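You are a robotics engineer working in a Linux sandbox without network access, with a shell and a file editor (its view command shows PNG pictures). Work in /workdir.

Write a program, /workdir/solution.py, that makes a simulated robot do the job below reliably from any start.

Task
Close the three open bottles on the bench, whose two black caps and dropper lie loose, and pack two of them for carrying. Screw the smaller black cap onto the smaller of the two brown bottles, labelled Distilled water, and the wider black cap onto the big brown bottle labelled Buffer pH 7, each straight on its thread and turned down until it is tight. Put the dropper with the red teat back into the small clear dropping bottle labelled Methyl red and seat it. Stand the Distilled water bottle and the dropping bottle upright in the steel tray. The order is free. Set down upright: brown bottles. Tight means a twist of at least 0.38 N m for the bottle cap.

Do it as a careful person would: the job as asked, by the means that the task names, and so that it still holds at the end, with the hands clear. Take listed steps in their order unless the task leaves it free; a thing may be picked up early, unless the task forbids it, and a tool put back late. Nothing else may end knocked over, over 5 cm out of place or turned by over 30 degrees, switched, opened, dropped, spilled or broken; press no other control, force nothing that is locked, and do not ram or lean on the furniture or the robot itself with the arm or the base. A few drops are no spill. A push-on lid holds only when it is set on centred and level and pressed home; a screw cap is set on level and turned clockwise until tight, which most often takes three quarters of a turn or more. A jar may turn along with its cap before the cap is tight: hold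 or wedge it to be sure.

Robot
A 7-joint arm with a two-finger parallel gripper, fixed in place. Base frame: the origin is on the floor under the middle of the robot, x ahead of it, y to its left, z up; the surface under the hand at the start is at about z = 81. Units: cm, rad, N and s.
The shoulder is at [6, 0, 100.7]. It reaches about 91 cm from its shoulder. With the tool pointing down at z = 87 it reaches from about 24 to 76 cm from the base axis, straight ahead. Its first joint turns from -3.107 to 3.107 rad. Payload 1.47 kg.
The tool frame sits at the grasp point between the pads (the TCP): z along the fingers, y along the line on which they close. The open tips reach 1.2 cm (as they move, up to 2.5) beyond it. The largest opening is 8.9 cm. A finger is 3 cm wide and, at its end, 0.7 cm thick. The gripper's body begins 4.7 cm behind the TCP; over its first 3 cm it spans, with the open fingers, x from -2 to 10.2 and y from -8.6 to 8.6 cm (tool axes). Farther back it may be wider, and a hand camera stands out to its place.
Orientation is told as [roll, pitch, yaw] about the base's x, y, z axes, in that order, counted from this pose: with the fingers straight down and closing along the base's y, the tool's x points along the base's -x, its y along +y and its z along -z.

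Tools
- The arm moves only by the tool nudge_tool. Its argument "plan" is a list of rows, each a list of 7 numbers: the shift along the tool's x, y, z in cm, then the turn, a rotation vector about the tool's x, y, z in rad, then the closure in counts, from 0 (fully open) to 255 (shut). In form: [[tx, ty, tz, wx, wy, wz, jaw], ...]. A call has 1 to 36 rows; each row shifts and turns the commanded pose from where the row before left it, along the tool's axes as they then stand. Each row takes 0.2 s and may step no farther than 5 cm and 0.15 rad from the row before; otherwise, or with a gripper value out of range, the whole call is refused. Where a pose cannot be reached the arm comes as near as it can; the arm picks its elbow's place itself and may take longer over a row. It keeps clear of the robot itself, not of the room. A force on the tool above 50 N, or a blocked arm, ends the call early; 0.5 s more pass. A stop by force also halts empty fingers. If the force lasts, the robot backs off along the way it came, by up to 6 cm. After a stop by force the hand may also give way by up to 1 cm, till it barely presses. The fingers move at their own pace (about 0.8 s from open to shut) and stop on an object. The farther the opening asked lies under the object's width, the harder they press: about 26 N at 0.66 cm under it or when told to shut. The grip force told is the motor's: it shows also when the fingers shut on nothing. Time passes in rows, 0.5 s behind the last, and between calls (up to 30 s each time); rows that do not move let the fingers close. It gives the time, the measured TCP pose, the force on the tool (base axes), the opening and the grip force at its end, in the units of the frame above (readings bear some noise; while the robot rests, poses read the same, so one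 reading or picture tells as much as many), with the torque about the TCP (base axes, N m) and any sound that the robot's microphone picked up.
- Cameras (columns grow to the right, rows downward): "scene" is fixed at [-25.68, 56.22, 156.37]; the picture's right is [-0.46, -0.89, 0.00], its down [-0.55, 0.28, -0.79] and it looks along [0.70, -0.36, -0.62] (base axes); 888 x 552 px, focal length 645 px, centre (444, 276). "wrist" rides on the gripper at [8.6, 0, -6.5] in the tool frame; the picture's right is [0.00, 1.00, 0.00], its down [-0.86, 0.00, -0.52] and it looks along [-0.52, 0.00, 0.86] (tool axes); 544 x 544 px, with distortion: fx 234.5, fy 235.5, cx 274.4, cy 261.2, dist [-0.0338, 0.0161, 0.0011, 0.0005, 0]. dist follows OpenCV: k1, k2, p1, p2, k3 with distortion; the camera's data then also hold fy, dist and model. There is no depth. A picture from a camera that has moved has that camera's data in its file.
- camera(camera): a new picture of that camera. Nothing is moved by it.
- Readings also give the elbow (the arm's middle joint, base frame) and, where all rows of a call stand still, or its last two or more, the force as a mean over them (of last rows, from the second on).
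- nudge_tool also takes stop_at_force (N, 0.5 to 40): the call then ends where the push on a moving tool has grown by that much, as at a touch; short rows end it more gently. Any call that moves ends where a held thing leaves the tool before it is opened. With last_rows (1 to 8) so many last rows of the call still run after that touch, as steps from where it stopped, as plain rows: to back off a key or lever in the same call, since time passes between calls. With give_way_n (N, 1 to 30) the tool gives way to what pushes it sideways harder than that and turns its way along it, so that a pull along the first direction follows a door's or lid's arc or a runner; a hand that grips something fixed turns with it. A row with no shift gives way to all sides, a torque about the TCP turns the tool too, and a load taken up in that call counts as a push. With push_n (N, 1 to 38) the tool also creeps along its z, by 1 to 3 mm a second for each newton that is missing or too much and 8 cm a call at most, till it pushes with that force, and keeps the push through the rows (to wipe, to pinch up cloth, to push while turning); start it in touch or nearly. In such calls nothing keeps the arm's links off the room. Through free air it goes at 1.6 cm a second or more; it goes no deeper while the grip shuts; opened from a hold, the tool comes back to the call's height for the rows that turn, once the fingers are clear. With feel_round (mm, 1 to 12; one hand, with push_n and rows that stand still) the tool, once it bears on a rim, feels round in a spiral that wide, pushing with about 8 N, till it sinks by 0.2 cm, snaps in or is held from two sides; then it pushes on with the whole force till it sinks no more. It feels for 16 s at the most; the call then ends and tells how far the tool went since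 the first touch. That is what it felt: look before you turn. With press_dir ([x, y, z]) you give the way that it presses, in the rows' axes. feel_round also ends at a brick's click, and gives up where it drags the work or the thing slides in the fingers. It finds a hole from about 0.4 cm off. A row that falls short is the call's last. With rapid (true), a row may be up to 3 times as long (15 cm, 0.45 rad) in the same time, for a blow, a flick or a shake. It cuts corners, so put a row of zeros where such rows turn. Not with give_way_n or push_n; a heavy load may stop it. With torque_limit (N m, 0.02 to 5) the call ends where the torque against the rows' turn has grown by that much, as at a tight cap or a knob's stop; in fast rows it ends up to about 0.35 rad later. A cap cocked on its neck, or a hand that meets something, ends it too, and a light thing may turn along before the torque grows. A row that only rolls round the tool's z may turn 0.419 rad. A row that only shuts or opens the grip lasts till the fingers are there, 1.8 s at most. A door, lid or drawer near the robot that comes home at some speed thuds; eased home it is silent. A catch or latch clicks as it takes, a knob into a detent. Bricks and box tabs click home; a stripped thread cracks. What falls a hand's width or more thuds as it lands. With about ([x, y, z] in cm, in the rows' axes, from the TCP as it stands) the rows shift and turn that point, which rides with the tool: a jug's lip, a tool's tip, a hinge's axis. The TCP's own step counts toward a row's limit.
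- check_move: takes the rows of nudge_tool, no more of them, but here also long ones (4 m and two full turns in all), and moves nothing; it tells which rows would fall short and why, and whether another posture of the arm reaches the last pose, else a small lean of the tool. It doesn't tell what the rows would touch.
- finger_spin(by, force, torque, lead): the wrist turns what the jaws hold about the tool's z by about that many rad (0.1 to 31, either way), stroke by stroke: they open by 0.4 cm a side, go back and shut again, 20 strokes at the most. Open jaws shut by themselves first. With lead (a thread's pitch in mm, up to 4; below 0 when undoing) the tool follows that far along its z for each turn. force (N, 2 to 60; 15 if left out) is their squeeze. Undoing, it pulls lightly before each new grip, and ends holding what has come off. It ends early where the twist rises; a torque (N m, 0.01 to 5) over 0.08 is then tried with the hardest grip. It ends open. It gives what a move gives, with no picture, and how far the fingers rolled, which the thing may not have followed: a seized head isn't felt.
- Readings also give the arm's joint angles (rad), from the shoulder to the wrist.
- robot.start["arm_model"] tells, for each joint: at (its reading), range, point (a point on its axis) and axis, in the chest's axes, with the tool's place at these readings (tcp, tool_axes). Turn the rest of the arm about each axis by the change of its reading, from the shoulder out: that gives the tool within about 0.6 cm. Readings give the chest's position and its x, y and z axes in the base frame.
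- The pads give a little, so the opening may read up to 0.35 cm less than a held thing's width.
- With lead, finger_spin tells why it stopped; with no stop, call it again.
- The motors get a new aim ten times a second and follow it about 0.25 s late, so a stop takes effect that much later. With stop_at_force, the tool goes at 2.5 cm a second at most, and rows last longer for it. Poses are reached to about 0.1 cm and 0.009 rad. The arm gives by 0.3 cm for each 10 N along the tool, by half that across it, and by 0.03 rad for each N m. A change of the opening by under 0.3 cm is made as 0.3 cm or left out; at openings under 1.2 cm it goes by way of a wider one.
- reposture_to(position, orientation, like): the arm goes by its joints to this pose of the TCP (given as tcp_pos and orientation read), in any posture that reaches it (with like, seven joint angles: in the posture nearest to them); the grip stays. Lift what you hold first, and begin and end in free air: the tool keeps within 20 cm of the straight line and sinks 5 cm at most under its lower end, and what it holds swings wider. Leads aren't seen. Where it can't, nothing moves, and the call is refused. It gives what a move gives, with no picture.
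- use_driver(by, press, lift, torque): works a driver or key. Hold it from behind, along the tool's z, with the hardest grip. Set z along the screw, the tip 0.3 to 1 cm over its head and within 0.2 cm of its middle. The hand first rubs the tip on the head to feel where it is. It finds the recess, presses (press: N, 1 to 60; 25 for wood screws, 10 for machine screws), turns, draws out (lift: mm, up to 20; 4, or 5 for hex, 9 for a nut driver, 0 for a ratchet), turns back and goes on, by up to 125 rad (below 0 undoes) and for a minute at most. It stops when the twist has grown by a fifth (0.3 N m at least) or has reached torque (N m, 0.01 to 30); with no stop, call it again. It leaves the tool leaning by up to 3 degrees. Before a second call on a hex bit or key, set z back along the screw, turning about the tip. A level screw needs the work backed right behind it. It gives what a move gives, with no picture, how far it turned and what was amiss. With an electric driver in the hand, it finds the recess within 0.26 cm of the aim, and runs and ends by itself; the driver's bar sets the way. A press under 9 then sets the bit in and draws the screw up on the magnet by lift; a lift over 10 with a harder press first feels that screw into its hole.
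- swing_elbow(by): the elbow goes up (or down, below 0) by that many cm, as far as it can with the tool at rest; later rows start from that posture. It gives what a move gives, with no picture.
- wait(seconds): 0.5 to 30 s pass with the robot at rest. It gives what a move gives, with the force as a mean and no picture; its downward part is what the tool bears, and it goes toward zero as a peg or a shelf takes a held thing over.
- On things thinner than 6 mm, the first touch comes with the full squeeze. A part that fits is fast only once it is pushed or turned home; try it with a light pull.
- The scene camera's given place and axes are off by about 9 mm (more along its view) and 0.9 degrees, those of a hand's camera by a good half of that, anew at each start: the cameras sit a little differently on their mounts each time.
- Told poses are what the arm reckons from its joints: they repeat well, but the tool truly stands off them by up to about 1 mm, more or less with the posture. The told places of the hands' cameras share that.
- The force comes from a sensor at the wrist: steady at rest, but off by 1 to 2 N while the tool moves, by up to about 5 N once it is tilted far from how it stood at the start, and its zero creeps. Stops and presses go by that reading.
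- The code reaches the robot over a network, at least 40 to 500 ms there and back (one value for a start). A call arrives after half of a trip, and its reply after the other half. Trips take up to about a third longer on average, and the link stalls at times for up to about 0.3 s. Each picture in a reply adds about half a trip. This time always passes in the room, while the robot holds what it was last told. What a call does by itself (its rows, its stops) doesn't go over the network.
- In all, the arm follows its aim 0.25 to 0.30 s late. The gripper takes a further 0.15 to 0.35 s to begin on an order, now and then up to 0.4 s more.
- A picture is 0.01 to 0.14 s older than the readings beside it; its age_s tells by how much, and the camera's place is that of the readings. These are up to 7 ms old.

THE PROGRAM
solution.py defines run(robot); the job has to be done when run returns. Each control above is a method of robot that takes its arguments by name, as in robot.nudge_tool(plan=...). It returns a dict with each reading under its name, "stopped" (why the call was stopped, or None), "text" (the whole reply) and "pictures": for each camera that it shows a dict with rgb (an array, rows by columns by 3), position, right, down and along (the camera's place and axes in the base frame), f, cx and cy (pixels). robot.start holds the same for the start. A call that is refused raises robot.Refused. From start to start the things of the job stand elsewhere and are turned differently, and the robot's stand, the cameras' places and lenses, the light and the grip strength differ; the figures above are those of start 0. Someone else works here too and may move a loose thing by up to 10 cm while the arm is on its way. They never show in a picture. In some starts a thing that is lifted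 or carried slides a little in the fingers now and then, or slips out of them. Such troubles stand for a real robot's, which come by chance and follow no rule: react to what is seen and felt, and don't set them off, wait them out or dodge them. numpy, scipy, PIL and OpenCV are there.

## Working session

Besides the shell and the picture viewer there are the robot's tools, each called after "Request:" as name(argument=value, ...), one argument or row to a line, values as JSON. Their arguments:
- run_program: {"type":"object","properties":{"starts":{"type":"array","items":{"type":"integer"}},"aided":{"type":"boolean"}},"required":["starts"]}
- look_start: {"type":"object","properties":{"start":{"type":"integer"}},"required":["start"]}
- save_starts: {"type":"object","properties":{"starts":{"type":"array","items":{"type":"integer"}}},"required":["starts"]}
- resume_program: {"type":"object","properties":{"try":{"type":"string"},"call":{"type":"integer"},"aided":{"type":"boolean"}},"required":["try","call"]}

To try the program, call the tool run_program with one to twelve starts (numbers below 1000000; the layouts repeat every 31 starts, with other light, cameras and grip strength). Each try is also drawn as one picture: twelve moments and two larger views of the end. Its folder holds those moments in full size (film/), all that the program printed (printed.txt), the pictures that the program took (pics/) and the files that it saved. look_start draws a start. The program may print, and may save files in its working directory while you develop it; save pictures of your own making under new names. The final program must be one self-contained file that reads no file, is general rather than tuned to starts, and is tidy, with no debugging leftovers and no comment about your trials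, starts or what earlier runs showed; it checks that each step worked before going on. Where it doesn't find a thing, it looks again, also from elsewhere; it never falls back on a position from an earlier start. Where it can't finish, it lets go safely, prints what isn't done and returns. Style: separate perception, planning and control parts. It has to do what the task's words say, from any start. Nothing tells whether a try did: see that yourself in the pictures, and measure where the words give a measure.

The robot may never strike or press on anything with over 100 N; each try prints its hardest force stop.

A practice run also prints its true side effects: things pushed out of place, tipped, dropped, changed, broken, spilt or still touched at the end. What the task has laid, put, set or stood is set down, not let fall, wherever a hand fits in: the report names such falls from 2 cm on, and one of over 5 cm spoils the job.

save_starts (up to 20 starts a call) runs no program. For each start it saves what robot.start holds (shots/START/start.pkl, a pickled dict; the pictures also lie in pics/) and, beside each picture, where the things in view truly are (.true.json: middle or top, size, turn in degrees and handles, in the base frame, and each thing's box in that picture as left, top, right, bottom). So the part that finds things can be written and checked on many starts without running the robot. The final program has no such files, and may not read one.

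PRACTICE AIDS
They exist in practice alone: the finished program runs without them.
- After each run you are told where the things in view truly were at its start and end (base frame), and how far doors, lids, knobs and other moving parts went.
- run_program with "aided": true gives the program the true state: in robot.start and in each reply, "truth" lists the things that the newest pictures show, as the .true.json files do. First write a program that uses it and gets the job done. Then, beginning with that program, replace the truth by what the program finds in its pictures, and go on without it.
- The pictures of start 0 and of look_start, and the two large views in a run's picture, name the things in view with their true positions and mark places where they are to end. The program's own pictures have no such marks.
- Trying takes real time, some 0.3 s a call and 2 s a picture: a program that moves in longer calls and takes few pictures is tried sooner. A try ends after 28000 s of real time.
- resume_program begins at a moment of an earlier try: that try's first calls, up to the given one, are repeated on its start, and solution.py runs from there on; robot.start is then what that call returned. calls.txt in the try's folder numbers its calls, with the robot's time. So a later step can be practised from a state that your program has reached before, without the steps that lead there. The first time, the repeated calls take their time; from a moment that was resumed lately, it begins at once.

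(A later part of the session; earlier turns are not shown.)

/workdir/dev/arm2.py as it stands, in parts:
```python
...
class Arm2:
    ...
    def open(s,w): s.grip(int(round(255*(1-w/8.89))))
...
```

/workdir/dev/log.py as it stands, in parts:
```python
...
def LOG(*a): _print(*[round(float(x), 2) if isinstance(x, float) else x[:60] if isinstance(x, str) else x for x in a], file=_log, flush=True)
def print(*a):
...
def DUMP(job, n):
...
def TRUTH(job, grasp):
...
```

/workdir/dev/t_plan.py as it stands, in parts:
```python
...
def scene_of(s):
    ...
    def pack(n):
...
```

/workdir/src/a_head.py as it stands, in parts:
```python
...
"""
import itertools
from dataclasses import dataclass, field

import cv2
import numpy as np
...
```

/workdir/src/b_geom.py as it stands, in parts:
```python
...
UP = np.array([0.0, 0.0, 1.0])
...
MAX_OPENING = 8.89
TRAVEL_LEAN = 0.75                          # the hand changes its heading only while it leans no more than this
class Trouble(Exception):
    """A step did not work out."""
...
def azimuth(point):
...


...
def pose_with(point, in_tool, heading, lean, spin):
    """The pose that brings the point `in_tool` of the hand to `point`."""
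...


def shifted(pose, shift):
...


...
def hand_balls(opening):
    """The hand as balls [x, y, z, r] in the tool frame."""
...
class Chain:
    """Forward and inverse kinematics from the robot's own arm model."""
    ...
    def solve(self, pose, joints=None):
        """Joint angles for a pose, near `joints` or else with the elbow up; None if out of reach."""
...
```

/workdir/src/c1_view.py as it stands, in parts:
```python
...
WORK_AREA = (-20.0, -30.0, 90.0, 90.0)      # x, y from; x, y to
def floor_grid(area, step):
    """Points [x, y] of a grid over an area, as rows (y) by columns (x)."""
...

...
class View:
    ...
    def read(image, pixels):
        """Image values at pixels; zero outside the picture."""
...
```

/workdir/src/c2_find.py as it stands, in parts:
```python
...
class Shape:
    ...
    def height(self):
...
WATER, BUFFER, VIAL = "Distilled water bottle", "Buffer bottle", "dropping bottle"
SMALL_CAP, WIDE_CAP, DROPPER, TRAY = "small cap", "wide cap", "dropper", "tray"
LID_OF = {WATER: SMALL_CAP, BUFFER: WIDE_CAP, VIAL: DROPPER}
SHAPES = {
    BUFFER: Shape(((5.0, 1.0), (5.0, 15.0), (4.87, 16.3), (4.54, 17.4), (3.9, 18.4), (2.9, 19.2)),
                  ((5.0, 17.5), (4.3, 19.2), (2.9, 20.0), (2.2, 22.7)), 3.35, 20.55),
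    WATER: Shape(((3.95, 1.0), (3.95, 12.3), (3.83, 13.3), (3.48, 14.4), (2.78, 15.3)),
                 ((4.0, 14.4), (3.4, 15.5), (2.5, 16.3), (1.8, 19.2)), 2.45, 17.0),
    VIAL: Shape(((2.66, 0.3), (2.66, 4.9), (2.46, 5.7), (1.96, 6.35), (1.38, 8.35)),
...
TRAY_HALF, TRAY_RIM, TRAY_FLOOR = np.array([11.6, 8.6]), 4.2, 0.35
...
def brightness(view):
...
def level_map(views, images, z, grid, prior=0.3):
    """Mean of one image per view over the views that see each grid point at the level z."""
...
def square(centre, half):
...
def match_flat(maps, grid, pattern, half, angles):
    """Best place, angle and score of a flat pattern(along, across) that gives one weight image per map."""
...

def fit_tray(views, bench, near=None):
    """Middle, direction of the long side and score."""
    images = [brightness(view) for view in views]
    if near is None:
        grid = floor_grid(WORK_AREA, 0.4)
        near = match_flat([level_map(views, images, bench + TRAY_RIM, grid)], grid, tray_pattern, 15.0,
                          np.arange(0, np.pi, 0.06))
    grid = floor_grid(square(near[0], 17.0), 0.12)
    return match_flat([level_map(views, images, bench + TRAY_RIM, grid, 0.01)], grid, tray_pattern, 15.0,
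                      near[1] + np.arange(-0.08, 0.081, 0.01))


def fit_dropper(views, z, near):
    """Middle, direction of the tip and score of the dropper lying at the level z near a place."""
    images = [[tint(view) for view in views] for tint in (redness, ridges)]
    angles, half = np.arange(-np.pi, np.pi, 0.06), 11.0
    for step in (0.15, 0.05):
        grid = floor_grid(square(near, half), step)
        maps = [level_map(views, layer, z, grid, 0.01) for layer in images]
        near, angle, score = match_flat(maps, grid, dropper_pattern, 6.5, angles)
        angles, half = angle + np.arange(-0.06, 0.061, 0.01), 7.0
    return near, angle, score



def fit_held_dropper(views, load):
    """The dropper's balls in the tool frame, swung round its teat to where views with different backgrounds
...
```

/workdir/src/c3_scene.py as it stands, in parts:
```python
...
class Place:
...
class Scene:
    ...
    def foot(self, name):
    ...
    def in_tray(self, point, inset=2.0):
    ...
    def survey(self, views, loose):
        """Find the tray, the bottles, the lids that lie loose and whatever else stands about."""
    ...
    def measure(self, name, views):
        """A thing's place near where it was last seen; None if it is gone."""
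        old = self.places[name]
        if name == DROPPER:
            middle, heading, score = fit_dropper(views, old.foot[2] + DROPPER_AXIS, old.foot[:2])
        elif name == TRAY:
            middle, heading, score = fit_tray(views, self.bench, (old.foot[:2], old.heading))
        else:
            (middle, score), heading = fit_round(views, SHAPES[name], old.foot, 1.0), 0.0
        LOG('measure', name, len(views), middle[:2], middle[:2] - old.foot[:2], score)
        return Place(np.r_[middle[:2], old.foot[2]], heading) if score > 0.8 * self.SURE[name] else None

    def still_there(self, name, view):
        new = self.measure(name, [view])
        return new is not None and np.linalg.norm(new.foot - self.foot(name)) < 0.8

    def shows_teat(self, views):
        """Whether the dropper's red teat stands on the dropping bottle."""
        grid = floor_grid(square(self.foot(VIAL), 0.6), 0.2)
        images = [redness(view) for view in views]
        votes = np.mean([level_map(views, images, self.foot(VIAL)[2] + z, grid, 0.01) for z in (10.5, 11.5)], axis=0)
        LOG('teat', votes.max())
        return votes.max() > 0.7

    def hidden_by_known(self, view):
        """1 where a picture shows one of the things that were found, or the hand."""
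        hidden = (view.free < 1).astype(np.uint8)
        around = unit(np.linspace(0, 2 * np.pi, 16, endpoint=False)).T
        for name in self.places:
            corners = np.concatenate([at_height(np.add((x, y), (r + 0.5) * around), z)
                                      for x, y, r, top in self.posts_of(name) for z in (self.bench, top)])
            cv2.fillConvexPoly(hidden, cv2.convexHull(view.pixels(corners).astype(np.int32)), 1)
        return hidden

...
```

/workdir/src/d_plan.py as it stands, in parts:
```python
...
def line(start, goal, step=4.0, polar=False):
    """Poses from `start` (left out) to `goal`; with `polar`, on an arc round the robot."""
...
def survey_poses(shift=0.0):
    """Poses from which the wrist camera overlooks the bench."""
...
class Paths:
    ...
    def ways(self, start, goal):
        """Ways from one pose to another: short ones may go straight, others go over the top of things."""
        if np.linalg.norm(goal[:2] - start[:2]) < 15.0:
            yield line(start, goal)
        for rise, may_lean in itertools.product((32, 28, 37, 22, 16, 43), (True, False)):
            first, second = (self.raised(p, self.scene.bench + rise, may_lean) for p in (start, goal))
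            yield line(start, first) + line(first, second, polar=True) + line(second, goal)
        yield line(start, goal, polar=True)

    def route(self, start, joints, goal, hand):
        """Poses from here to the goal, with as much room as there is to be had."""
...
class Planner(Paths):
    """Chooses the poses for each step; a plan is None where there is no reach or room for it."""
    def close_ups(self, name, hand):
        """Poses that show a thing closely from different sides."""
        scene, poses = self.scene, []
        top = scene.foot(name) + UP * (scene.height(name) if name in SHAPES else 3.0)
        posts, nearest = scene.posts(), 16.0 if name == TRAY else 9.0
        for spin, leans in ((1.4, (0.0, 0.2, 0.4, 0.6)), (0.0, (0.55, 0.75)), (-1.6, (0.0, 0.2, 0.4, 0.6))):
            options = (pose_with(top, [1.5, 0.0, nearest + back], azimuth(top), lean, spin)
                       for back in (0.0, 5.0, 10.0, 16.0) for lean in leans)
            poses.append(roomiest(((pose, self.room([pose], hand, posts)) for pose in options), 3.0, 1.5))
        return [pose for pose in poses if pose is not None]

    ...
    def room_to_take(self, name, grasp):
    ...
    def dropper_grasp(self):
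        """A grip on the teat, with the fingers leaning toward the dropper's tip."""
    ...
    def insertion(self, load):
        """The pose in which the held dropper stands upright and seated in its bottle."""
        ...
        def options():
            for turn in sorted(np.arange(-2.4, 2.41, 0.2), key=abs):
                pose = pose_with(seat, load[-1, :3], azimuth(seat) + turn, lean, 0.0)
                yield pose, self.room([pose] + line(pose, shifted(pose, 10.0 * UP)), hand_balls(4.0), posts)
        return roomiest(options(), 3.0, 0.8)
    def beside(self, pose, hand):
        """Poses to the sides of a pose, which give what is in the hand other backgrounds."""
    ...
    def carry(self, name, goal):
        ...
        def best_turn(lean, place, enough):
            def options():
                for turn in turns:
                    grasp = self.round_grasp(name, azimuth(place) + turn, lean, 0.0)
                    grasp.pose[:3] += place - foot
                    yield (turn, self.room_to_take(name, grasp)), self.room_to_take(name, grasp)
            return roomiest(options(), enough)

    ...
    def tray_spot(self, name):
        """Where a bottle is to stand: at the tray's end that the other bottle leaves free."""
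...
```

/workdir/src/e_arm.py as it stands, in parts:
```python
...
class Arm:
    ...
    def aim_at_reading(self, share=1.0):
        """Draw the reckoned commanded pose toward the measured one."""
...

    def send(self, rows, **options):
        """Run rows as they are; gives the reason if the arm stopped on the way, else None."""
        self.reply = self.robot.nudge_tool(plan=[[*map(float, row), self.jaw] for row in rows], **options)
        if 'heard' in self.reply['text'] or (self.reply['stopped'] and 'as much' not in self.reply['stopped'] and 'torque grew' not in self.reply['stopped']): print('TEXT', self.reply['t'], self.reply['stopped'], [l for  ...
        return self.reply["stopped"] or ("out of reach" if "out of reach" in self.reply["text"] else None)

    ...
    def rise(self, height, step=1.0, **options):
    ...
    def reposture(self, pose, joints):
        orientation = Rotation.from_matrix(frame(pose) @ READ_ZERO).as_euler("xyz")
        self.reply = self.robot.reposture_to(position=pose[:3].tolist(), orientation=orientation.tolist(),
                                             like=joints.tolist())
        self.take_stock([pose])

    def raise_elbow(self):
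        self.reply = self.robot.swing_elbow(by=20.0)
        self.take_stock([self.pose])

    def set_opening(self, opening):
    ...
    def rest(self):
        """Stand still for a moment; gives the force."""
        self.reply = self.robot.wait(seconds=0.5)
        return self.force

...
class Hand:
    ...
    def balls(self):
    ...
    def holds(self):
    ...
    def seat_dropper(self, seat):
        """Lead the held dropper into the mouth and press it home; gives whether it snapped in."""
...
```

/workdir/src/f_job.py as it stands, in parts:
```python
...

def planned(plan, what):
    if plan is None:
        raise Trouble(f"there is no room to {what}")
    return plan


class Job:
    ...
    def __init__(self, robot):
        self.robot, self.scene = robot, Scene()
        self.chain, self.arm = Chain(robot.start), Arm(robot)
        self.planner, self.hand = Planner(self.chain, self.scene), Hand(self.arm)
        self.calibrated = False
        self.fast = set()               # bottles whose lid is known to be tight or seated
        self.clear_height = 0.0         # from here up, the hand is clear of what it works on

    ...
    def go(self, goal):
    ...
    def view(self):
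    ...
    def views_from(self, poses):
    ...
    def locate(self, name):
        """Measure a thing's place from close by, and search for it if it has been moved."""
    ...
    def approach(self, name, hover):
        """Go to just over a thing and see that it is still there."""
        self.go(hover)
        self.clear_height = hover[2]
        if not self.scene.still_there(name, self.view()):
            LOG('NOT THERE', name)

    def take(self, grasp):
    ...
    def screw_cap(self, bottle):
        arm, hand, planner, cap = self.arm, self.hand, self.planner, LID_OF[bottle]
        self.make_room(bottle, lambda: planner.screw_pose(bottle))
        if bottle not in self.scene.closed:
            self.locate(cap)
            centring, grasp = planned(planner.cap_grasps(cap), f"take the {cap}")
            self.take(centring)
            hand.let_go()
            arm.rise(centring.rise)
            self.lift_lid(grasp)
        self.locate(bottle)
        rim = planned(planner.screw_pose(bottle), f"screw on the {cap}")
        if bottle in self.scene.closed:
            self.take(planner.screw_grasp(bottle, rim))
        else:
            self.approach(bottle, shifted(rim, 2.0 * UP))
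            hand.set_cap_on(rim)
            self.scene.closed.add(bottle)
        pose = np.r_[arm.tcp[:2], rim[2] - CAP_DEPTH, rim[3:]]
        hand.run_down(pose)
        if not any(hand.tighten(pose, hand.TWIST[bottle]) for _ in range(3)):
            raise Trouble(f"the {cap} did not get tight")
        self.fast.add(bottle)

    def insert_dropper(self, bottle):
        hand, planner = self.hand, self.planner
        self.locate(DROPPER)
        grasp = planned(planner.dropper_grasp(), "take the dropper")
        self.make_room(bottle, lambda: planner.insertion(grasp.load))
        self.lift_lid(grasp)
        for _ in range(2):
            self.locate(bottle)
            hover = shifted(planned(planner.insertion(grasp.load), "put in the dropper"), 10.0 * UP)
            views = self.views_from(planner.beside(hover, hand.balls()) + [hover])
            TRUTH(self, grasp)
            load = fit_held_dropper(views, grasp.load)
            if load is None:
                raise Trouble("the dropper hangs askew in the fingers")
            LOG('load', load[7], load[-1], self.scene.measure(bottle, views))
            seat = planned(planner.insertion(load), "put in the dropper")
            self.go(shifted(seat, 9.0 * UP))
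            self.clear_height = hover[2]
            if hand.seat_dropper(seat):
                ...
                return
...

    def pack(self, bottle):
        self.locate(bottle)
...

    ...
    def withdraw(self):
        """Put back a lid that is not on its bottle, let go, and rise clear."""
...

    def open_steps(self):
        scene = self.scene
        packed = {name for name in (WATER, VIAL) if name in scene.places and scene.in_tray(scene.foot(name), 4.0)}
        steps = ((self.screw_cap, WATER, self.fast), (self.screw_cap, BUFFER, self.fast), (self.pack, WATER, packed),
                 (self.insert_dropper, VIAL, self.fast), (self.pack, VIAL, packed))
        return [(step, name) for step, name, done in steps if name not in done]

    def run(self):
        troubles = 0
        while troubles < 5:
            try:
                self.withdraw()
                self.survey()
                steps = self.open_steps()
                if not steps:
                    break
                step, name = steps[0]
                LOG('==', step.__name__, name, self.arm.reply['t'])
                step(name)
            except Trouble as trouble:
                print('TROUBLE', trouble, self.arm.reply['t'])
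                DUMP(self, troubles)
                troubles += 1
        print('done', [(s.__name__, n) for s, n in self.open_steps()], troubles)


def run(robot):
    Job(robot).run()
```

```bash
cd /workdir && grep -h -A2 "into mouth" runs/02[3-9]*/log.txt | cut -c1-220; grep -h "^thread\|^stroke" runs/025*/log.txt | cut -c1-160 | head -50
```

```text
into mouth None [0.06 0.06 2.24]
TEXT 578.8 stopped in row 30: the force on the tool changed by as much as was asked; the commanded pose now lies on the row's line, as far along as the tool got ['heard: snap'] 1.4 [30.33 26.86 92.39]
seated stopped in row 30: the force on the tool changed by as much  [ 0.09  0.14 -0.02] [-0.5 -0.2  0.7] True
--
into mouth None [0.01 0.02 2.22]
TEXT 592.2 stopped in row 31: the force on the tool changed by as much as was asked; the commanded pose now lies on the row's line, as far along as the tool got ['heard: snap'] 1.45 [58.85 12.01 92.4 ]
seated stopped in row 31: the force on the tool changed by as much  [0.11 0.   0.  ] [ 0.5 -0.1  0.4] True
--
into mouth None [-0.01  0.01  2.21]
TEXT 661.2 stopped in row 29: the force on the tool changed by as much as was asked; the commanded pose now lies on the row's line, as far along as the tool got ['heard: snap'] 1.45 [30.92 28.16 92.46]
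seated stopped in row 29: the force on the tool changed by as much  [0.07 0.13 0.08] [-0.5  0.   0.8] True
--
into mouth None [ 0.02 -0.05  2.16]
seated stopped in row 30: the force on the tool changed by as much  [ 0.36 -0.16  0.09] [ 0.5 -0.1  1.4] False
found tray [43.12 51.76] 2.36 0.71
--
into mouth None [0.03 0.02 2.18]
TEXT 555.2 stopped in row 34: the force on the tool changed by as much as was asked; the commanded pose now lies on the row's line, as far along as the tool got ['heard: snap'] 1.44 [60.68 33.78 92.35]
seated stopped in row 34: the force on the tool changed by as much  [ 0.1 -0.  -0.1] [-0.4  0.5  0.4] True
thread [ 0.   -0.   -2.37] stopped in row 18: the force on the tool changed by as much 
stroke 4.4 stopped in row 34: the torque grew by the amount asked; the  [ 42.03  17.56 100.4 ] 3.32
thread [-0.    0.02 -2.26] stopped in row 15: the force on the tool changed by as much 
stroke 4.31 stopped in row 33: the torque grew by the amount asked; the  [ 11.68  50.99 104.06] 4.24
thread [-0.01  0.03 -2.36] stopped in row 18: the force on the tool changed by as much 
stroke 4.41 stopped in row 34: the torque grew by the amount asked; the  [ 63.13  10.55 100.44] 3.35
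thread [ 0.08 -0.13 -2.1 ] stopped in row 13: the force on the tool changed by as much 
stroke 4.71 None [ 41.83   9.57 100.68] 3.45
stroke 5.06 stopped in row 5: the torque grew by the amount asked; the c [ 41.88   9.71 100.87] 3.45
thread [-0.09 -0.12 -2.17] stopped in row 14: the force on the tool changed by as much 
stroke 4.3 stopped in row 33: the torque grew by the amount asked; the  [ 22.92  53.55 104.15] 4.28
thread [ 0.06 -0.07 -2.19] stopped in row 14: the force on the tool changed by as much 
stroke 4.48 stopped in row 34: the torque grew by the amount asked; the  [ 37.12  17.24 100.59] 3.4
thread [ 0.02  0.09 -2.22] stopped in row 14: the force on the tool changed by as much 
stroke 4.32 stopped in row 33: the torque grew by the amount asked; the  [ 22.12  60.09 104.05] 4.28
thread [-0.01 -0.07 -2.36] stopped in row 17: the force on the tool changed by as much 
stroke 4.5 stopped in row 34: the torque grew by the amount asked; the  [ 31.48  28.35 100.44] 3.36
thread [ 0.06 -0.01 -2.29] stopped in row 15: the force on the tool changed by as much 
stroke 4.49 stopped in row 34: the torque grew by the amount asked; the  [  8.47  46.22 104.02] 4.28
thread [ 0.09 -0.02 -2.17] stopped in row 14: the force on the tool changed by as much 
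stroke 4.69 stopped in row 34: the torque grew by the amount asked; the  [ 26.89  20.79 100.63] 3.38
thread [-0.03 -0.01 -2.19] stopped in row 14: the force on the tool changed by as much 
stroke 4.31 stopped in row 33: the torque grew by the amount asked; the  [ 10.63  57.52 104.18] 4.28
```

```bash
cd /workdir && python - <<'E'
p='src/d_plan.py'; s=open(p).read()
s=s.replace('''        if np.linalg.norm(goal[:2] - start[:2]) < 15.0:
            yield line(start, goal)
''','''        swings_round = max(start[4], goal[4]) > TRAVEL_LEAN and abs(goal[3] - start[3]) > 0.3
        if np.linalg.norm(goal[:2] - start[:2]) < 15.0 and not swings_round:
            yield line(start, goal)
''')
s=s.replace('''            for turn in sorted(np.arange(-2.4, 2.41, 0.2), key=abs):
                pose = pose_with(seat, load[-1, :3], azimuth(seat) + turn, lean, 0.0)
''','''            for turn, side in itertools.product((1.0, 0.8, 1.2, 1.4, 1.7, 2.0), (1, -1)):     # the wrist stays bent
                pose = pose_with(seat, load[-1, :3], azimuth(seat) + side * turn, lean, 0.0)
''')
s=s.replace('''        top = scene.foot(name) + UP * (scene.height(name) if name in SHAPES else 3.0)
        posts, nearest = scene.posts(), 16.0 if name == TRAY else 9.0
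''','''        top, posts = scene.foot(name) + UP * (scene.height(name) if name in SHAPES else 3.0), scene.posts()
''').replace("[1.5, 0.0, nearest + back]","[1.5, 0.0, back]").replace("for back in (0.0, 5.0, 10.0, 16.0)","for back in (9.0, 14.0, 19.0, 25.0)")
s=s.replace('''                    yield (turn, self.room_to_take(name, grasp)), self.room_to_take(name, grasp)
''','''                    room = self.room_to_take(name, grasp)
                    yield (turn, room), room
''')
open(p,'w').write(s)

p='src/c3_scene.py'; s=open(p).read()
s=s.replace('''        elif name == TRAY:
            middle, heading, score = fit_tray(views, self.bench, (old.foot[:2], old.heading))
''','')
a=s.index("    def shows_teat"); b=s.index("    def hidden_by_known"); s=s[:a]+s[b:]
s=s.replace('''    def still_there(self, name, view):
        new = self.measure(name, [view])''','''    def still_there(self, name, views):
        new = self.measure(name, views)''')
open(p,'w').write(s)

p='src/c2_find.py'; s=open(p).read()
a=s.index("def fit_tray"); b=s.index("def fit_dropper")
s=s[:a]+'''def fit_tray(views, bench):
    """Middle, direction of the long side and score."""
    images = [brightness(view) for view in views]
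    grid = floor_grid(WORK_AREA, 0.4)
    middle, angle, _ = match_flat([level_map(views, images, bench + TRAY_RIM, grid)], grid, tray_pattern, 15.0,
                                  np.arange(0, np.pi, 0.06))
    grid = floor_grid(square(middle, 17.0), 0.12)
    return match_flat([level_map(views, images, bench + TRAY_RIM, grid, 0.01)], grid, tray_pattern, 15.0,
                      angle + np.arange(-0.08, 0.081, 0.01))


'''+s[b:]
s=s.replace("    return near, angle, score\n\n\n\n","    return near, angle, score\n\n\n")
open(p,'w').write(s)

p='src/e_arm.py'; s=open(p).read()
s=s.replace('''    def send(self, rows, **options):
        """Run rows as they are; gives the reason if the arm stopped on the way, else None."""
        self.reply = self.robot.nudge_tool(plan=[[*map(float, row), self.jaw] for row in rows], **options)
''','''    def call(self, control, **arguments):
        try:
            self.reply = control(**arguments)
        except self.robot.Refused as refusal:
            self.aim_at_reading()
            raise Trouble(f"the robot refused a move: {refusal}") from refusal

    def send(self, rows, **options):
        """Run rows as they are; gives the reason if the arm stopped on the way, else None."""
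        self.call(self.robot.nudge_tool, plan=[[*map(float, row), self.jaw] for row in rows], **options)
''')
s=s.replace('''        self.reply = self.robot.reposture_to(position=pose[:3].tolist(), orientation=orientation.tolist(),
                                             like=joints.tolist())
''','''        self.call(self.robot.reposture_to, position=pose[:3].tolist(), orientation=orientation.tolist(),
                  like=joints.tolist())
''').replace("self.reply = self.robot.swing_elbow(by=20.0)","self.call(self.robot.swing_elbow, by=20.0)").replace("self.reply = self.robot.wait(seconds=0.5)","self.call(self.robot.wait, seconds=0.5)")
open(p,'w').write(s)

p='src/f_job.py'; s=open(p).read()
s=s.replace('''        if not self.scene.still_there(name, self.view()):
            LOG('NOT THERE', name)
''','''        if not self.scene.still_there(name, [self.view()]):
            raise Trouble(f"the {name} is no longer where it was")
''')
a=s.index("        for _ in range(2):\n            self.locate(bottle)\n            hover"); b=s.index("    def pack(self")
s=s[:a]+'''        self.locate(bottle)
        hover = shifted(planned(planner.insertion(grasp.load), "put in the dropper"), 10.0 * UP)
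        views = self.views_from(planner.beside(hover, hand.balls()) + [hover])
        TRUTH(self, grasp)
        load = fit_held_dropper(views, grasp.load)
        if load is None:
            raise Trouble("the dropper hangs askew in the fingers")
        LOG('load', load[7], load[-1], self.scene.still_there(bottle, views))
        seat = planned(planner.insertion(load), "put in the dropper")
        self.go(shifted(seat, 9.0 * UP))
        self.clear_height = hover[2]
        if not hand.seat_dropper(seat):
            raise Trouble("the dropper did not snap in")
        self.scene.closed.add(bottle)
        self.fast.add(bottle)

'''+s[b:]
a=s.index("    def open_steps(self):"); b=s.index("def run(robot)")
s=s[:a]+'''    def open_steps(self):
        scene = self.scene
        packed = {name for name in (WATER, VIAL) if name in scene.places and scene.in_tray(scene.foot(name), 4.0)}
        steps = ((self.screw_cap, WATER, self.fast), (self.screw_cap, BUFFER, self.fast), (self.pack, WATER, packed),
                 (self.insert_dropper, VIAL, self.fast), (self.pack, VIAL, packed))
        return [(step, name) for step, name, done in steps if name not in done]

    def next_step(self):
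        """The first open step that is ready; one that keeps failing lets the others go first."""
        ready = [(step, name) for step, name in self.open_steps()
                 if (step != self.pack or name in self.fast) and self.failures[step, name] < TRIES]
        return min(ready, key=lambda pair: self.failures[pair] // 3, default=None)

    def run(self):
        while self.failures[None] < TRIES:
            work = None
            try:
                self.withdraw()
                self.survey()
                work = self.next_step()
                if work is None:
                    break
                step, name = work
                LOG('==', step.__name__, name, self.arm.reply['t'])
                step(name)
            except Trouble as trouble:
                print(f"Looking again: {trouble}.", self.arm.reply['t'])
                DUMP(self, sum(self.failures.values()))
                self.failures[work] += 1
        else:
            self.let_go_safely()
        left = [f"{step.__name__.replace('_', ' ')} ({name})" for step, name in self.open_steps()]
        print("Not done: " + ", ".join(left) if left else "All done.", self.arm.reply['t'])

    def let_go_safely(self):
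        """Lower whatever is still held until it rests, open the fingers and rise."""
        if self.hand.holds():
            self.arm.rise(self.scene.bench - self.arm.tcp[2], step=0.5, stop_at_force=5.0)
        self.arm.set_opening(MAX_OPENING)
        self.arm.rise(8.0, stop_at_force=10.0)


'''+s[b:]
s=s.replace('''        self.fast = set() ''','''        self.failures = Counter()       # for each step; None stands for getting clear and looking round
        self.fast = set() ''')
s=s.replace('''def planned(plan, what):''','''TRIES = 6


def planned(plan, what):''')
open(p,'w').write(s)
p='src/a_head.py'; s=open(p).read()
s=s.replace("import itertools\nfrom dataclasses import dataclass, field\n","import itertools\nfrom collections import Counter\nfrom dataclasses import dataclass\n")
open(p,'w').write(s)
E
bash dev/build.sh; cat > dev/t_seq.py <<'E'
import sys
src=open('dev/t_plan.py').read().split("if __name__")[0]; exec(src)
for s in (map(int,sys.argv[1:]) if sys.argv[1:] else range(31)):
    st=pickle.load(open(f'shots/{s}/start.pkl','rb')); ch=Chain(st); sc=scene_of(s); pl=Planner(ch,sc)
    for b in (WATER,BUFFER): sc.closed.add(b); del sc.places[LID_OF[b]]
    sc.places[WATER]=Place(pl.tray_spot(WATER))
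    g=pl.dropper_grasp(); hand=np.vstack([hand_balls(1.44),g.load]); del sc.places[DROPPER]
    seat=pl.insertion(g.load); hover=shifted(seat,10*UP)
    pose=g.hover; j=ch.solve(pose); out=[]
    try:
      for goal in pl.close_ups(VIAL,hand)+pl.beside(hover,hand)+[hover,survey_poses()[0]]:
        for p in pl.route(pose,j,goal,hand): j=ch.solve(p,j)
        pose=goal; d=np.abs(j-ch.solve(pose)); out.append('%.1f/%.1f'%(d[0],d[4]))
    except Trouble as t: out.append(str(t))
    print(s,'turn %.1f'%(seat[3]-azimuth(sc.foot(VIAL))),out)
E
python dev/t_seq.py
```

```text
0 turn 1.0 ['0.3/0.3', '0.7/0.0', '0.5/0.4', '0.5/0.2', '0.4/0.0', '0.6/0.2', '0.4/0.2']
1 turn 1.0 ['0.1/0.0', '0.2/0.2', '0.6/0.0', '1.8/0.2', '1.5/0.2', '1.7/0.1', '1.3/1.2']
2 turn 1.0 ['0.3/0.1', '0.5/0.2', '0.6/0.3', '0.6/0.2', '0.6/0.0', '0.7/0.1', '0.2/0.1']
3 turn 1.0 ['0.1/0.1', '0.1/0.1', '0.1/0.1', '0.0/0.0', '0.0/0.0', '0.1/0.2', '0.9/0.5']
4 turn 1.0 ['0.1/0.1', '0.2/0.2', '0.2/0.2', '0.1/0.1', '0.1/0.1', '0.2/0.2', '0.7/0.4']
5 turn 1.0 ['0.5/0.1', '0.4/0.6', '1.1/0.4', '1.4/1.5', '0.5/1.3', '1.0/1.5', '0.1/0.0']
6 turn 1.0 ['0.5/0.3', '0.9/0.4', '0.8/0.5', '0.7/0.3', '1.0/0.1', '1.0/0.3', '1.4/1.2']
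7 turn 1.0 ['0.1/0.0', '0.2/0.2', '0.6/0.3', '0.9/1.4', '1.0/1.3', '0.5/1.2', '0.1/0.0']
8 turn 1.0 ['0.0/0.0', '0.1/0.2', '0.6/0.2', '1.2/1.0', '0.3/0.8', '0.7/1.0', '0.1/0.1']
9 turn 1.0 ['0.1/0.0', '0.2/0.3', '0.6/0.1', '1.4/0.8', '0.5/0.7', '1.0/0.9', '0.2/0.1']
10 turn 1.0 ['0.5/0.2', '0.7/0.4', '0.9/0.4', '0.7/0.2', '1.5/0.2', '2.0/0.3', '1.4/1.2']
11 turn 1.0 ['0.2/0.0', '0.2/0.4', '0.7/0.2', '1.3/1.1', '0.4/0.9', '0.8/1.1', '0.0/0.0']
12 turn 1.0 ['0.4/0.1', '0.6/0.4', '0.9/0.3', '0.8/0.2', '1.3/0.5', '1.8/0.5', '0.1/0.1']
13 turn 1.0 ['0.2/0.4', '0.6/0.3', '0.3/0.4', '0.4/0.3', '0.3/0.1', '0.5/0.2', '0.4/0.2']
14 turn 1.0 ['0.2/0.4', '0.6/0.3', '0.2/0.4', '0.4/0.3', '0.3/0.1', '0.4/0.2', '0.4/0.2']
15 turn 1.0 ['0.6/0.1', '0.6/0.7', '2.0/0.3', '2.2/0.2', '1.9/0.1', '2.1/0.0', '1.3/1.2']
16 turn 1.0 ['0.5/0.2', '0.7/0.4', '0.8/0.4', '0.7/0.2', '1.0/0.1', '1.0/0.2', '1.4/1.2']
17 turn 1.0 ['0.4/0.0', '0.5/0.5', '1.0/0.2', '0.9/0.2', '1.1/0.8', '1.5/0.9', '0.1/0.1']
18 turn 1.0 ['0.3/0.1', '0.3/0.3', '0.7/0.4', '0.9/1.6', '1.0/1.5', '0.5/1.4', '0.1/0.1']
19 turn 1.0 ['0.2/0.1', '0.3/0.3', '0.7/0.4', '0.9/1.5', '1.0/1.4', '0.5/1.3', '0.1/0.1']
20 turn 1.0 ['0.5/0.1', '0.6/0.4', '0.9/0.3', '0.8/0.2', '1.3/0.4', '1.8/0.4', '0.1/0.1']
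21 turn 1.0 ['0.3/0.1', '0.2/0.4', '0.8/0.2', '1.4/1.2', '0.5/1.0', '0.9/1.2', '0.2/0.1']
22 turn 1.0 ['0.3/0.0', '0.3/0.5', '1.0/0.1', '1.6/1.1', '0.8/1.1', '1.2/1.2', '0.1/0.0']
23 turn 1.0 ['0.1/0.2', '0.2/0.2', '0.1/0.1', '0.1/0.0', '0.0/0.0', '0.1/0.2', '0.8/0.5']
24 turn 1.0 ['0.2/0.0', '0.2/0.3', '0.6/0.2', '1.3/1.1', '0.4/0.9', '0.8/1.1', '0.1/0.1']
25 turn 1.0 ['0.3/0.1', '0.5/0.3', '0.7/0.2', '0.6/0.2', '0.8/0.0', '0.9/0.2', '0.1/0.0']
26 turn 1.0 ['0.6/0.1', '0.4/0.7', '1.1/0.5', '1.4/1.6', '0.5/1.4', '1.0/1.6', '0.1/0.0']
27 turn 1.0 ['0.2/0.4', '0.4/0.4', '0.2/0.3', '0.3/0.1', '0.3/0.1', '0.3/0.3', '0.6/0.3']
28 turn 1.0 ['0.5/0.1', '0.6/0.5', '1.0/0.3', '0.8/0.2', '1.3/0.7', '1.7/0.7', '0.3/0.1']
29 turn 1.0 ['0.6/0.1', '0.6/0.7', '2.1/0.3', '1.9/1.1', '1.2/1.1', '1.6/1.2', '0.1/0.1']
30 turn 1.0 ['0.2/0.0', '0.3/0.3', '0.7/0.1', '0.8/0.2', '0.4/0.0', '0.7/0.0', '0.2/0.1']
```

Request:
run_program(
  starts=[105,102,69,65],
  aided=true,
)

```text
start 105: the program ran to its end; ended at 726 s after 350 calls; force stops 0; side effects: none; picture: runs/030_start105/film.png
truly, at the start (base frame, cm): reagent bottle middle [31.4, 28.2, 90.6], turned 15.0 degrees; reagent bottle middle [8.5, 45.9, 92.3], turned 74.0 degrees; dropping bottle middle [53.1, 25.3, 85.2], turned 50.0 degrees; steel tray top [43.1, 51.6, 81.3], turned -45.0 degrees; dropper middle [23.7, 37.9, 82.1], turned -45.0 degrees
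truly, at the end (base frame, cm): reagent bottle middle [40.2, 54.7, 91.0], turned 9.0 degrees; reagent bottle middle [8.5, 45.9, 92.3], turned 78.0 degrees; dropping bottle middle [45.8, 46.8, 85.6], turned -2.0 degrees; steel tray top [43.1, 51.6, 81.3], turned -45.0 degrees; bottle cap middle [8.5, 45.9, 102.7], turned -84.0 degrees; bottle cap middle [40.1, 54.7, 99.5], turned 123.0 degrees; dropper middle [45.8, 46.8, 88.2], turned 131.0 degrees; steel tray middle [43.1, 51.6, 83.1], turned -45.0 degrees
truly, parts that move: end cupboard right drawer slides from 0 (shut) to 360 (open) mm: 0 at the start, 0 to 0 on the way, 0 at the end; end socket cover turns from 0 (shut) to 140 (open) degrees: -0 at the start, -0 to -0 on the way, -0 at the end; stirrer plate stir dial turns from 0 (shut) to 180 (open) degrees: 0 at the start, 0 to 0 on the way, 0 at the end
All done. 725.8

start 102: the program ran to its end; ended at 1364 s after 567 calls; force stops 0; side effects: dropping bottle/cap on the floor; picture: runs/030_start102/film.png
truly, at the start (base frame, cm): reagent bottle middle [63.2, 10.6, 90.6], turned 149.0 degrees; reagent bottle middle [14.8, 42.4, 92.3], turned 129.0 degrees; dropping bottle middle [37.5, 27.9, 85.2], turned 101.0 degrees; steel tray top [46.7, 41.0, 81.3], turned -45.0 degrees; dropper middle [27.3, 27.3, 82.1], turned -45.0 degrees; bottle cap middle [43.1, 44.5, 82.7], turned -45.0 degrees; steel tray middle [46.7, 41.0, 83.1], turned -45.0 degrees; bottle cap middle [49.5, 38.2, 82.7], turned -45.0 degrees
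truly, at the end (base frame, cm): reagent bottle middle [43.8, 44.0, 91.0], turned 172.0 degrees; reagent bottle middle [14.9, 42.4, 92.3], turned 134.0 degrees; dropping bottle middle [37.0, 28.7, 85.2], turned 98.0 degrees; steel tray top [46.7, 41.0, 81.3], turned -45.0 degrees; bottle cap middle [43.8, 44.0, 99.5], turned 130.0 degrees; steel tray middle [46.7, 41.0, 83.1], turned -45.0 degrees; porcelain pestle middle [47.4, 57.3, 82.3], turned -45.0 degrees; bath beaker middle [36.1, 67.2, 87.3], turned -75.0 degrees; porcelain mortar middle [72.1, 43.8, 84.1], turned -45.0 degrees; comparison tube middle [66.5, 18.7, 82.1], turned -135.0 degrees
truly, parts that move: stirrer plate stir dial turns from 0 (shut) to 180 (open) degrees: 0 at the start, 0 to 0 on the way, 0 at the end; end cupboard right drawer slides from 0 (shut) to 360 (open) mm: 0 at the start, 0 to 0 on the way, 0 at the end; end socket cover turns from 0 (shut) to 140 (open) degrees: -0 at the start, -0 to -0 on the way, -0 at the end; stirrer plate heat dial turns from 270 (shut) to 0 (open) degrees: 270 at the start, 270 to 270 on the way, 270 at the end
Looking again: the dropper did not snap in. 631.7
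Looking again: the thing has slipped out of the fingers. 738.3
Looking again: the dropper was not found. 863.1
Looking again: the dropper was not found. 986.6
Looking again: the dropper was not found. 1111.8
Looking again: the dropper was not found. 1238.8
Not done: insert dropper (dropping bottle), pack (dropping bottle) 1363.4

start 69: the program ran to its end; ended at 1003 s after 422 calls; force stops 0; side effects: steel tray was pushed out of place; pestle was pushed out of place; big beaker was pushed out of place; picture: runs/030_start69/film.png
truly, at the start (base frame, cm): reagent bottle middle [52.5, 9.8, 90.6], turned 148.0 degrees; reagent bottle middle [18.6, 51.2, 92.3], turned 144.0 degrees; dropping bottle middle [30.8, 19.9, 85.2], turned -156.0 degrees; steel tray top [46.6, 48.1, 81.3], turned -45.0 degrees; dropper middle [27.3, 34.4, 82.1], turned -45.0 degrees; bottle cap middle [43.1, 51.6, 82.7], turned -45.0 degrees; bottle cap middle [49.5, 45.3, 82.7], turned -45.0 degrees; steel tray middle [46.6, 48.1, 83.1], turned -45.0 degrees
truly, at the end (base frame, cm): reagent bottle middle [42.3, 70.2, 91.0], turned -169.0 degrees; reagent bottle middle [18.5, 51.2, 92.3], turned 145.0 degrees; dropping bottle middle [44.5, 60.5, 85.6], turned -136.0 degrees; steel tray top [44.0, 66.1, 81.3], turned -68.0 degrees; bottle cap middle [18.5, 51.2, 102.7], turned 80.0 degrees; dropper middle [44.5, 60.5, 88.2], turned -167.0 degrees; steel tray middle [44.0, 66.1, 83.1], turned -68.0 degrees
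truly, parts that move: end socket cover turns from 0 (shut) to 140 (open) degrees: -0 at the start, -0 to -0 on the way, -0 at the end; stirrer plate stir dial turns from 0 (shut) to 180 (open) degrees: 0 at the start, 0 to 0 on the way, 0 at the end; stirrer plate heat dial turns from 270 (shut) to 0 (open) degrees: 270 at the start, 270 to 270 on the way, 270 at the end; end cupboard right drawer slides from 0 (shut) to 360 (open) mm: 0 at the start, 0 to 0 on the way, 0 at the end
Looking again: the robot refused a move: row 1 steps farther than a row can; nothing moved. 191.9
Looking again: the dropper did not snap in. 705.2
All done. 1002.3

start 65: the program ran to its end; ended at 960 s after 412 calls; force stops 0; side effects: none; picture: runs/030_start65/film.png
truly, at the start (base frame, cm): reagent bottle middle [47.7, 12.3, 90.6], turned -34.0 degrees; reagent bottle middle [27.6, 48.2, 92.3], turned 70.0 degrees; dropping bottle middle [73.9, 36.9, 85.2], turned -154.0 degrees; steel tray top [53.7, 48.1, 81.3], turned -45.0 degrees
truly, at the end (base frame, cm): reagent bottle middle [50.6, 51.2, 91.0], turned -28.0 degrees; reagent bottle middle [27.7, 48.3, 92.3], turned 68.0 degrees; dropping bottle middle [56.2, 43.1, 85.6], turned -115.0 degrees; steel tray top [53.7, 48.1, 81.3], turned -45.0 degrees; bottle cap middle [27.7, 48.3, 102.7], turned -117.0 degrees; bottle cap middle [50.6, 51.2, 99.5], turned 124.0 degrees; dropper middle [56.2, 43.1, 88.2], turned -140.0 degrees; steel tray middle [53.7, 48.1, 83.1], turned -45.0 degrees
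truly, parts that move: end socket cover turns from 0 (shut) to 140 (open) degrees: -0 at the start, -0 to -0 on the way, -0 at the end; stirrer plate stir dial turns from 0 (shut) to 180 (open) degrees: 0 at the start, 0 to 0 on the way, 0 at the end; stirrer plate heat dial turns from 270 (shut) to 0 (open) degrees: 270 at the start, 270 to 270 on the way, 270 at the end; end cupboard right drawer slides from 0 (shut) to 360 (open) mm: 0 at the start, 0 to 0 on the way, 0 at the end
Looking again: the dropper did not snap in. 667.2
All done. 959.8
```

```bash
cd /workdir && for s in 105 102 69 65; do echo "--- $s"; grep -h "^truth\|^held\|^load\|^into\|^seated\|Looking\|left the tool\|measure dropping" runs/030_start$s/log.txt | cut -c1-200; done
```

```text
--- 105
measure dropping bottle 3 [53.14 25.3 ] [-0.04  0.02] 0.39
truth 5 [-3.97 -0.02  2.61] nominal [-4.15  0.    2.39  0.65]
held dropper 0.05 -0.05 0.35
measure dropping bottle 3 [51.84 24.  ] [-1.3 -1.3] 0.0
load [-4.1  -0.02  2.63  0.65] [-9.54 -0.05  3.73  0.2 ] False
into mouth None [-0.06 -0.02  2.04]
seated stopped in row 30: the force on the tool changed by as much  [ 0.01  0.01 -0.16] True
measure dropping bottle 3 [53.2  25.35] [-0.05  0.05] 0.33
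measure dropping bottle 1 [53.25 25.25] [ 0.05 -0.1 ] 0.3
--- 102
measure dropping bottle 3 [37.65 27.9 ] [-0.05  0.  ] 0.37
truth 3 [-4.04 -0.09  2.42] nominal [-4.15  0.    2.39  0.65]
held dropper 0.3 -0.6 0.31
measure dropping bottle 3 [36.35 26.6 ] [-1.3 -1.3] 0.0
load [-3.73 -0.3   3.75  0.65] [-8.72 -0.6   6.16  0.2 ] False
into mouth None [0.   0.06 2.2 ]
seated stopped in row 32: the force on the tool changed by as much  [ 0.06 -0.07 -0.15] False
Looking again: the dropper did not snap in. 631.7
TEXT 738.3 stopped in row 6: the held thing left the tool; the commanded pose is now the measured one ['heard: thud'] 0.0 [ 24.11  24.22 107.28]
Looking again: the thing has slipped out of the fingers. 738.3
Looking again: the dropper was not found. 863.1
Looking again: the dropper was not found. 986.6
Looking again: the dropper was not found. 1111.8
Looking again: the dropper was not found. 1238.8
--- 69
Looking again: the robot refused a move: row 1 steps farther than a row can; nothing moved. 191.9
measure dropping bottle 3 [30.83 19.9 ] [-0.05 -0.05] 0.3
truth 1 [-4.13 -0.06  2.41] nominal [-4.15  0.    2.39  0.65]
held dropper 0.35 -0.7 0.29
measure dropping bottle 3 [29.53 18.6 ] [-1.3 -1.3] 0.0
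load [-3.63 -0.35  3.94  0.65] [-8.51 -0.7   6.58  0.2 ] False
into mouth None [-0.    0.02  2.03]
seated stopped in row 17: the force on the tool changed by as much  [0.11 0.   1.01] False
Looking again: the dropper did not snap in. 705.2
measure dropping bottle 3 [30.9  20.25] [ 0.   -0.05] 0.31
truth 15 [-3.83 -0.08  3.2 ] nominal [-4.15  0.    2.39  0.65]
held dropper 0.2 0.05 0.24
measure dropping bottle 3 [29.6  18.95] [-1.3 -1.3] 0.0
load [-3.91  0.03  3.31  0.65] [-9.12  0.05  5.22  0.2 ] False
into mouth None [0.   0.03 2.11]
seated stopped in row 30: the force on the tool changed by as much  [ 0.05  0.02 -0.03] True
measure dropping bottle 3 [30.9  20.25] [0. 0.] 0.26
measure dropping bottle 1 [30.91 20.11] [ 0.01 -0.14] 0.2
--- 65
measure dropping bottle 3 [73.92 37.03] [ 0.1 -0.1] 0.36
truth 1 [-4.48 -0.08  2.51] nominal [-4.15  0.    2.39  0.65]
held dropper 0.34 0.75 0.28
measure dropping bottle 3 [72.62 35.73] [-1.3 -1.3] 0.0
load [-3.64  0.38  3.92  0.65] [-8.54  0.75  6.53  0.2 ] False
into mouth None [-0.   -0.13  2.23]
seated stopped in row 32: the force on the tool changed by as much  [ 0.08 -0.09  0.19] False
Looking again: the dropper did not snap in. 667.2
measure dropping bottle 3 [74.28 37.29] [ 0.08 -0.11] 0.37
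truth 14 [-4.35  0.04  2.95] nominal [-4.15  0.    2.39  0.65]
held dropper 0.16 0.0 0.29
measure dropping bottle 3 [72.98 35.99] [-1.3 -1.3] 0.0
load [-3.98  0.    3.11  0.65] [-9.27  0.    4.78  0.2 ] False
into mouth None [ 0.01 -0.03  2.21]
seated stopped in row 31: the force on the tool changed by as much  [ 0.04 -0.01  0.25] True
measure dropping bottle 3 [74.25 37.23] [ 0.1  -0.15] 0.34
measure dropping bottle 1 [74.25 37.23] [0. 0.] 0.25
```

```bash
cd /workdir && grep -v "^go\|^found" runs/030_start69/log.txt | sed -n 1,60p | cut -c1-220
```

```text
calib [  0.1   -0.46  -0.93  -9.18  12.28 -17.65   0.17] 81.0
== screw_cap Distilled water bottle 36.7
measure small cap 3 [49.6 45.3] [0. 0.] 0.17
measure small cap 1 [49.5 45.2] [-0.1 -0.1] 0.24
took 3.43 27.7
measure small cap 1 [49.6  45.15] [ 0.   -0.15] 0.24
took 3.43 27.7
measure Distilled water bottle 3 [52.6  9.8] [ 0.05 -0.1 ] 0.29
measure Distilled water bottle 1 [52.52  9.99] [-0.08  0.19] 0.26
peck 0 [ 0.01  0.05 -0.89]
thread [-0.04 -0.   -2.14] stopped in row 13: the force on the tool changed by as much 
stroke 4.53 stopped in row 34: the torque grew by the amount asked; the  [ 52.73   9.81 100.61] 3.39
flats [3.43 3.39 3.39 3.39 3.35 3.31] 3.35
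tighten 25.39 0.0 [0.   0.22 0.23 0.28 0.26 0.28 0.28 0.27 0.4  0.42 0.46 0.46] 0.08 3.31
Looking again: the robot refused a move: row 1 steps farther than a row can; nothing moved. 191.9
ner.route(self.arm.pose, self.arm.joints, goal, self.hand.balls()))
  File "solution.py", line 1045, in follow
    stop = self.send(rows, **options)
  File "solution.py", line 1034, in send
    self.call(self.robot.nudge_tool, plan=[[*map(float, row), self.jaw] for row in rows], **options)
    ~~~~~~~~~^^^^^^^^^^^^^^^^^^^^^^^^^^^^^^^^^^^^^^^^^^^^^^^^^^^^^^^^^^^^^^^^^^^^^^^^^^^^^^^^^^^^^^^
  File "solution.py", line 1030, in call
    raise Trouble(f"the robot refused a move: {refusal}") from refusal
<run_path>.Trouble: the robot refused a move: row 1 steps farther than a row can; nothing moved

== screw_cap Buffer bottle 230.0
measure wide cap 3 [43.18 51.62] [-0.04 -0.02] 0.23
measure wide cap 1 [43.25 51.57] [ 0.07 -0.05] 0.29
took 4.29 27.7
measure wide cap 1 [43.23 51.67] [0.05 0.05] 0.25
took 4.29 28.2
measure Buffer bottle 3 [18.75 51.2 ] [-0.05  0.1 ] 0.36
measure Buffer bottle 1 [18.65 51.2 ] [-0.1  0. ] 0.3
peck 0 [-0.01  0.02 -0.23]
peck 1 [-0.04  0.09 -0.24]
peck 2 [ 0.08 -0.03 -0.23]
peck 3 [-0.11 -0.   -0.91]
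thread [-0.11 -0.06 -2.34] stopped in row 15: the force on the tool changed by as much 
stroke 4.35 stopped in row 34: the torque grew by the amount asked; the  [ 18.53  51.22 103.95] 4.29
flats [4.25 4.25 4.21 4.17 4.25 4.29] 4.17
tighten 25.48 0.0 [0.   0.35 0.46 0.51 0.56 0.63] 0.05 4.13
== pack Distilled water bottle 422.6
measure Distilled water bottle 3 [52.85  9.85] [ 0.05 -0.2 ] 0.27
measure Distilled water bottle 1 [53.1   9.85] [0.25 0.  ] 0.26
took 3.31 28.1
weight 7.3
carry stop stopped in row 20: the force on the tool changed by as much  [ 47.44  47.33 102.73] [-1.3 -0.8 -6.5]
set down stopped in row 6: the force on the tool changed by as much a [-0.02 -0.08  1.99] [-0.5 -1.2 -4.1]
== pack Distilled water bottle 526.3
measure Distilled water bottle 3 [43.52 49.61] [0.02 0.06] 0.26
measure Distilled water bottle 1 [43.47 49.56] [-0.05 -0.05] 0.3
took 3.31 27.9
weight 7.5
set down stopped in row 14: the force on the tool changed by as much  [-0.03  0.01  0.09] [-0.6  0.2 -3.3]
== insert_dropper dropping bottle 616.3
measure dropper 3 [27.35 34.35] [-0.05 -0.05] 0.9
measure dropper 1 [27.55 34.65] [0.2 0.3] 0.89
took 1.4 28.1
measure dropping bottle 3 [30.83 19.9 ] [-0.05 -0.05] 0.3
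truth 1 [-4.13 -0.06  2.41] nominal [-4.15  0.    2.39  0.65]
```

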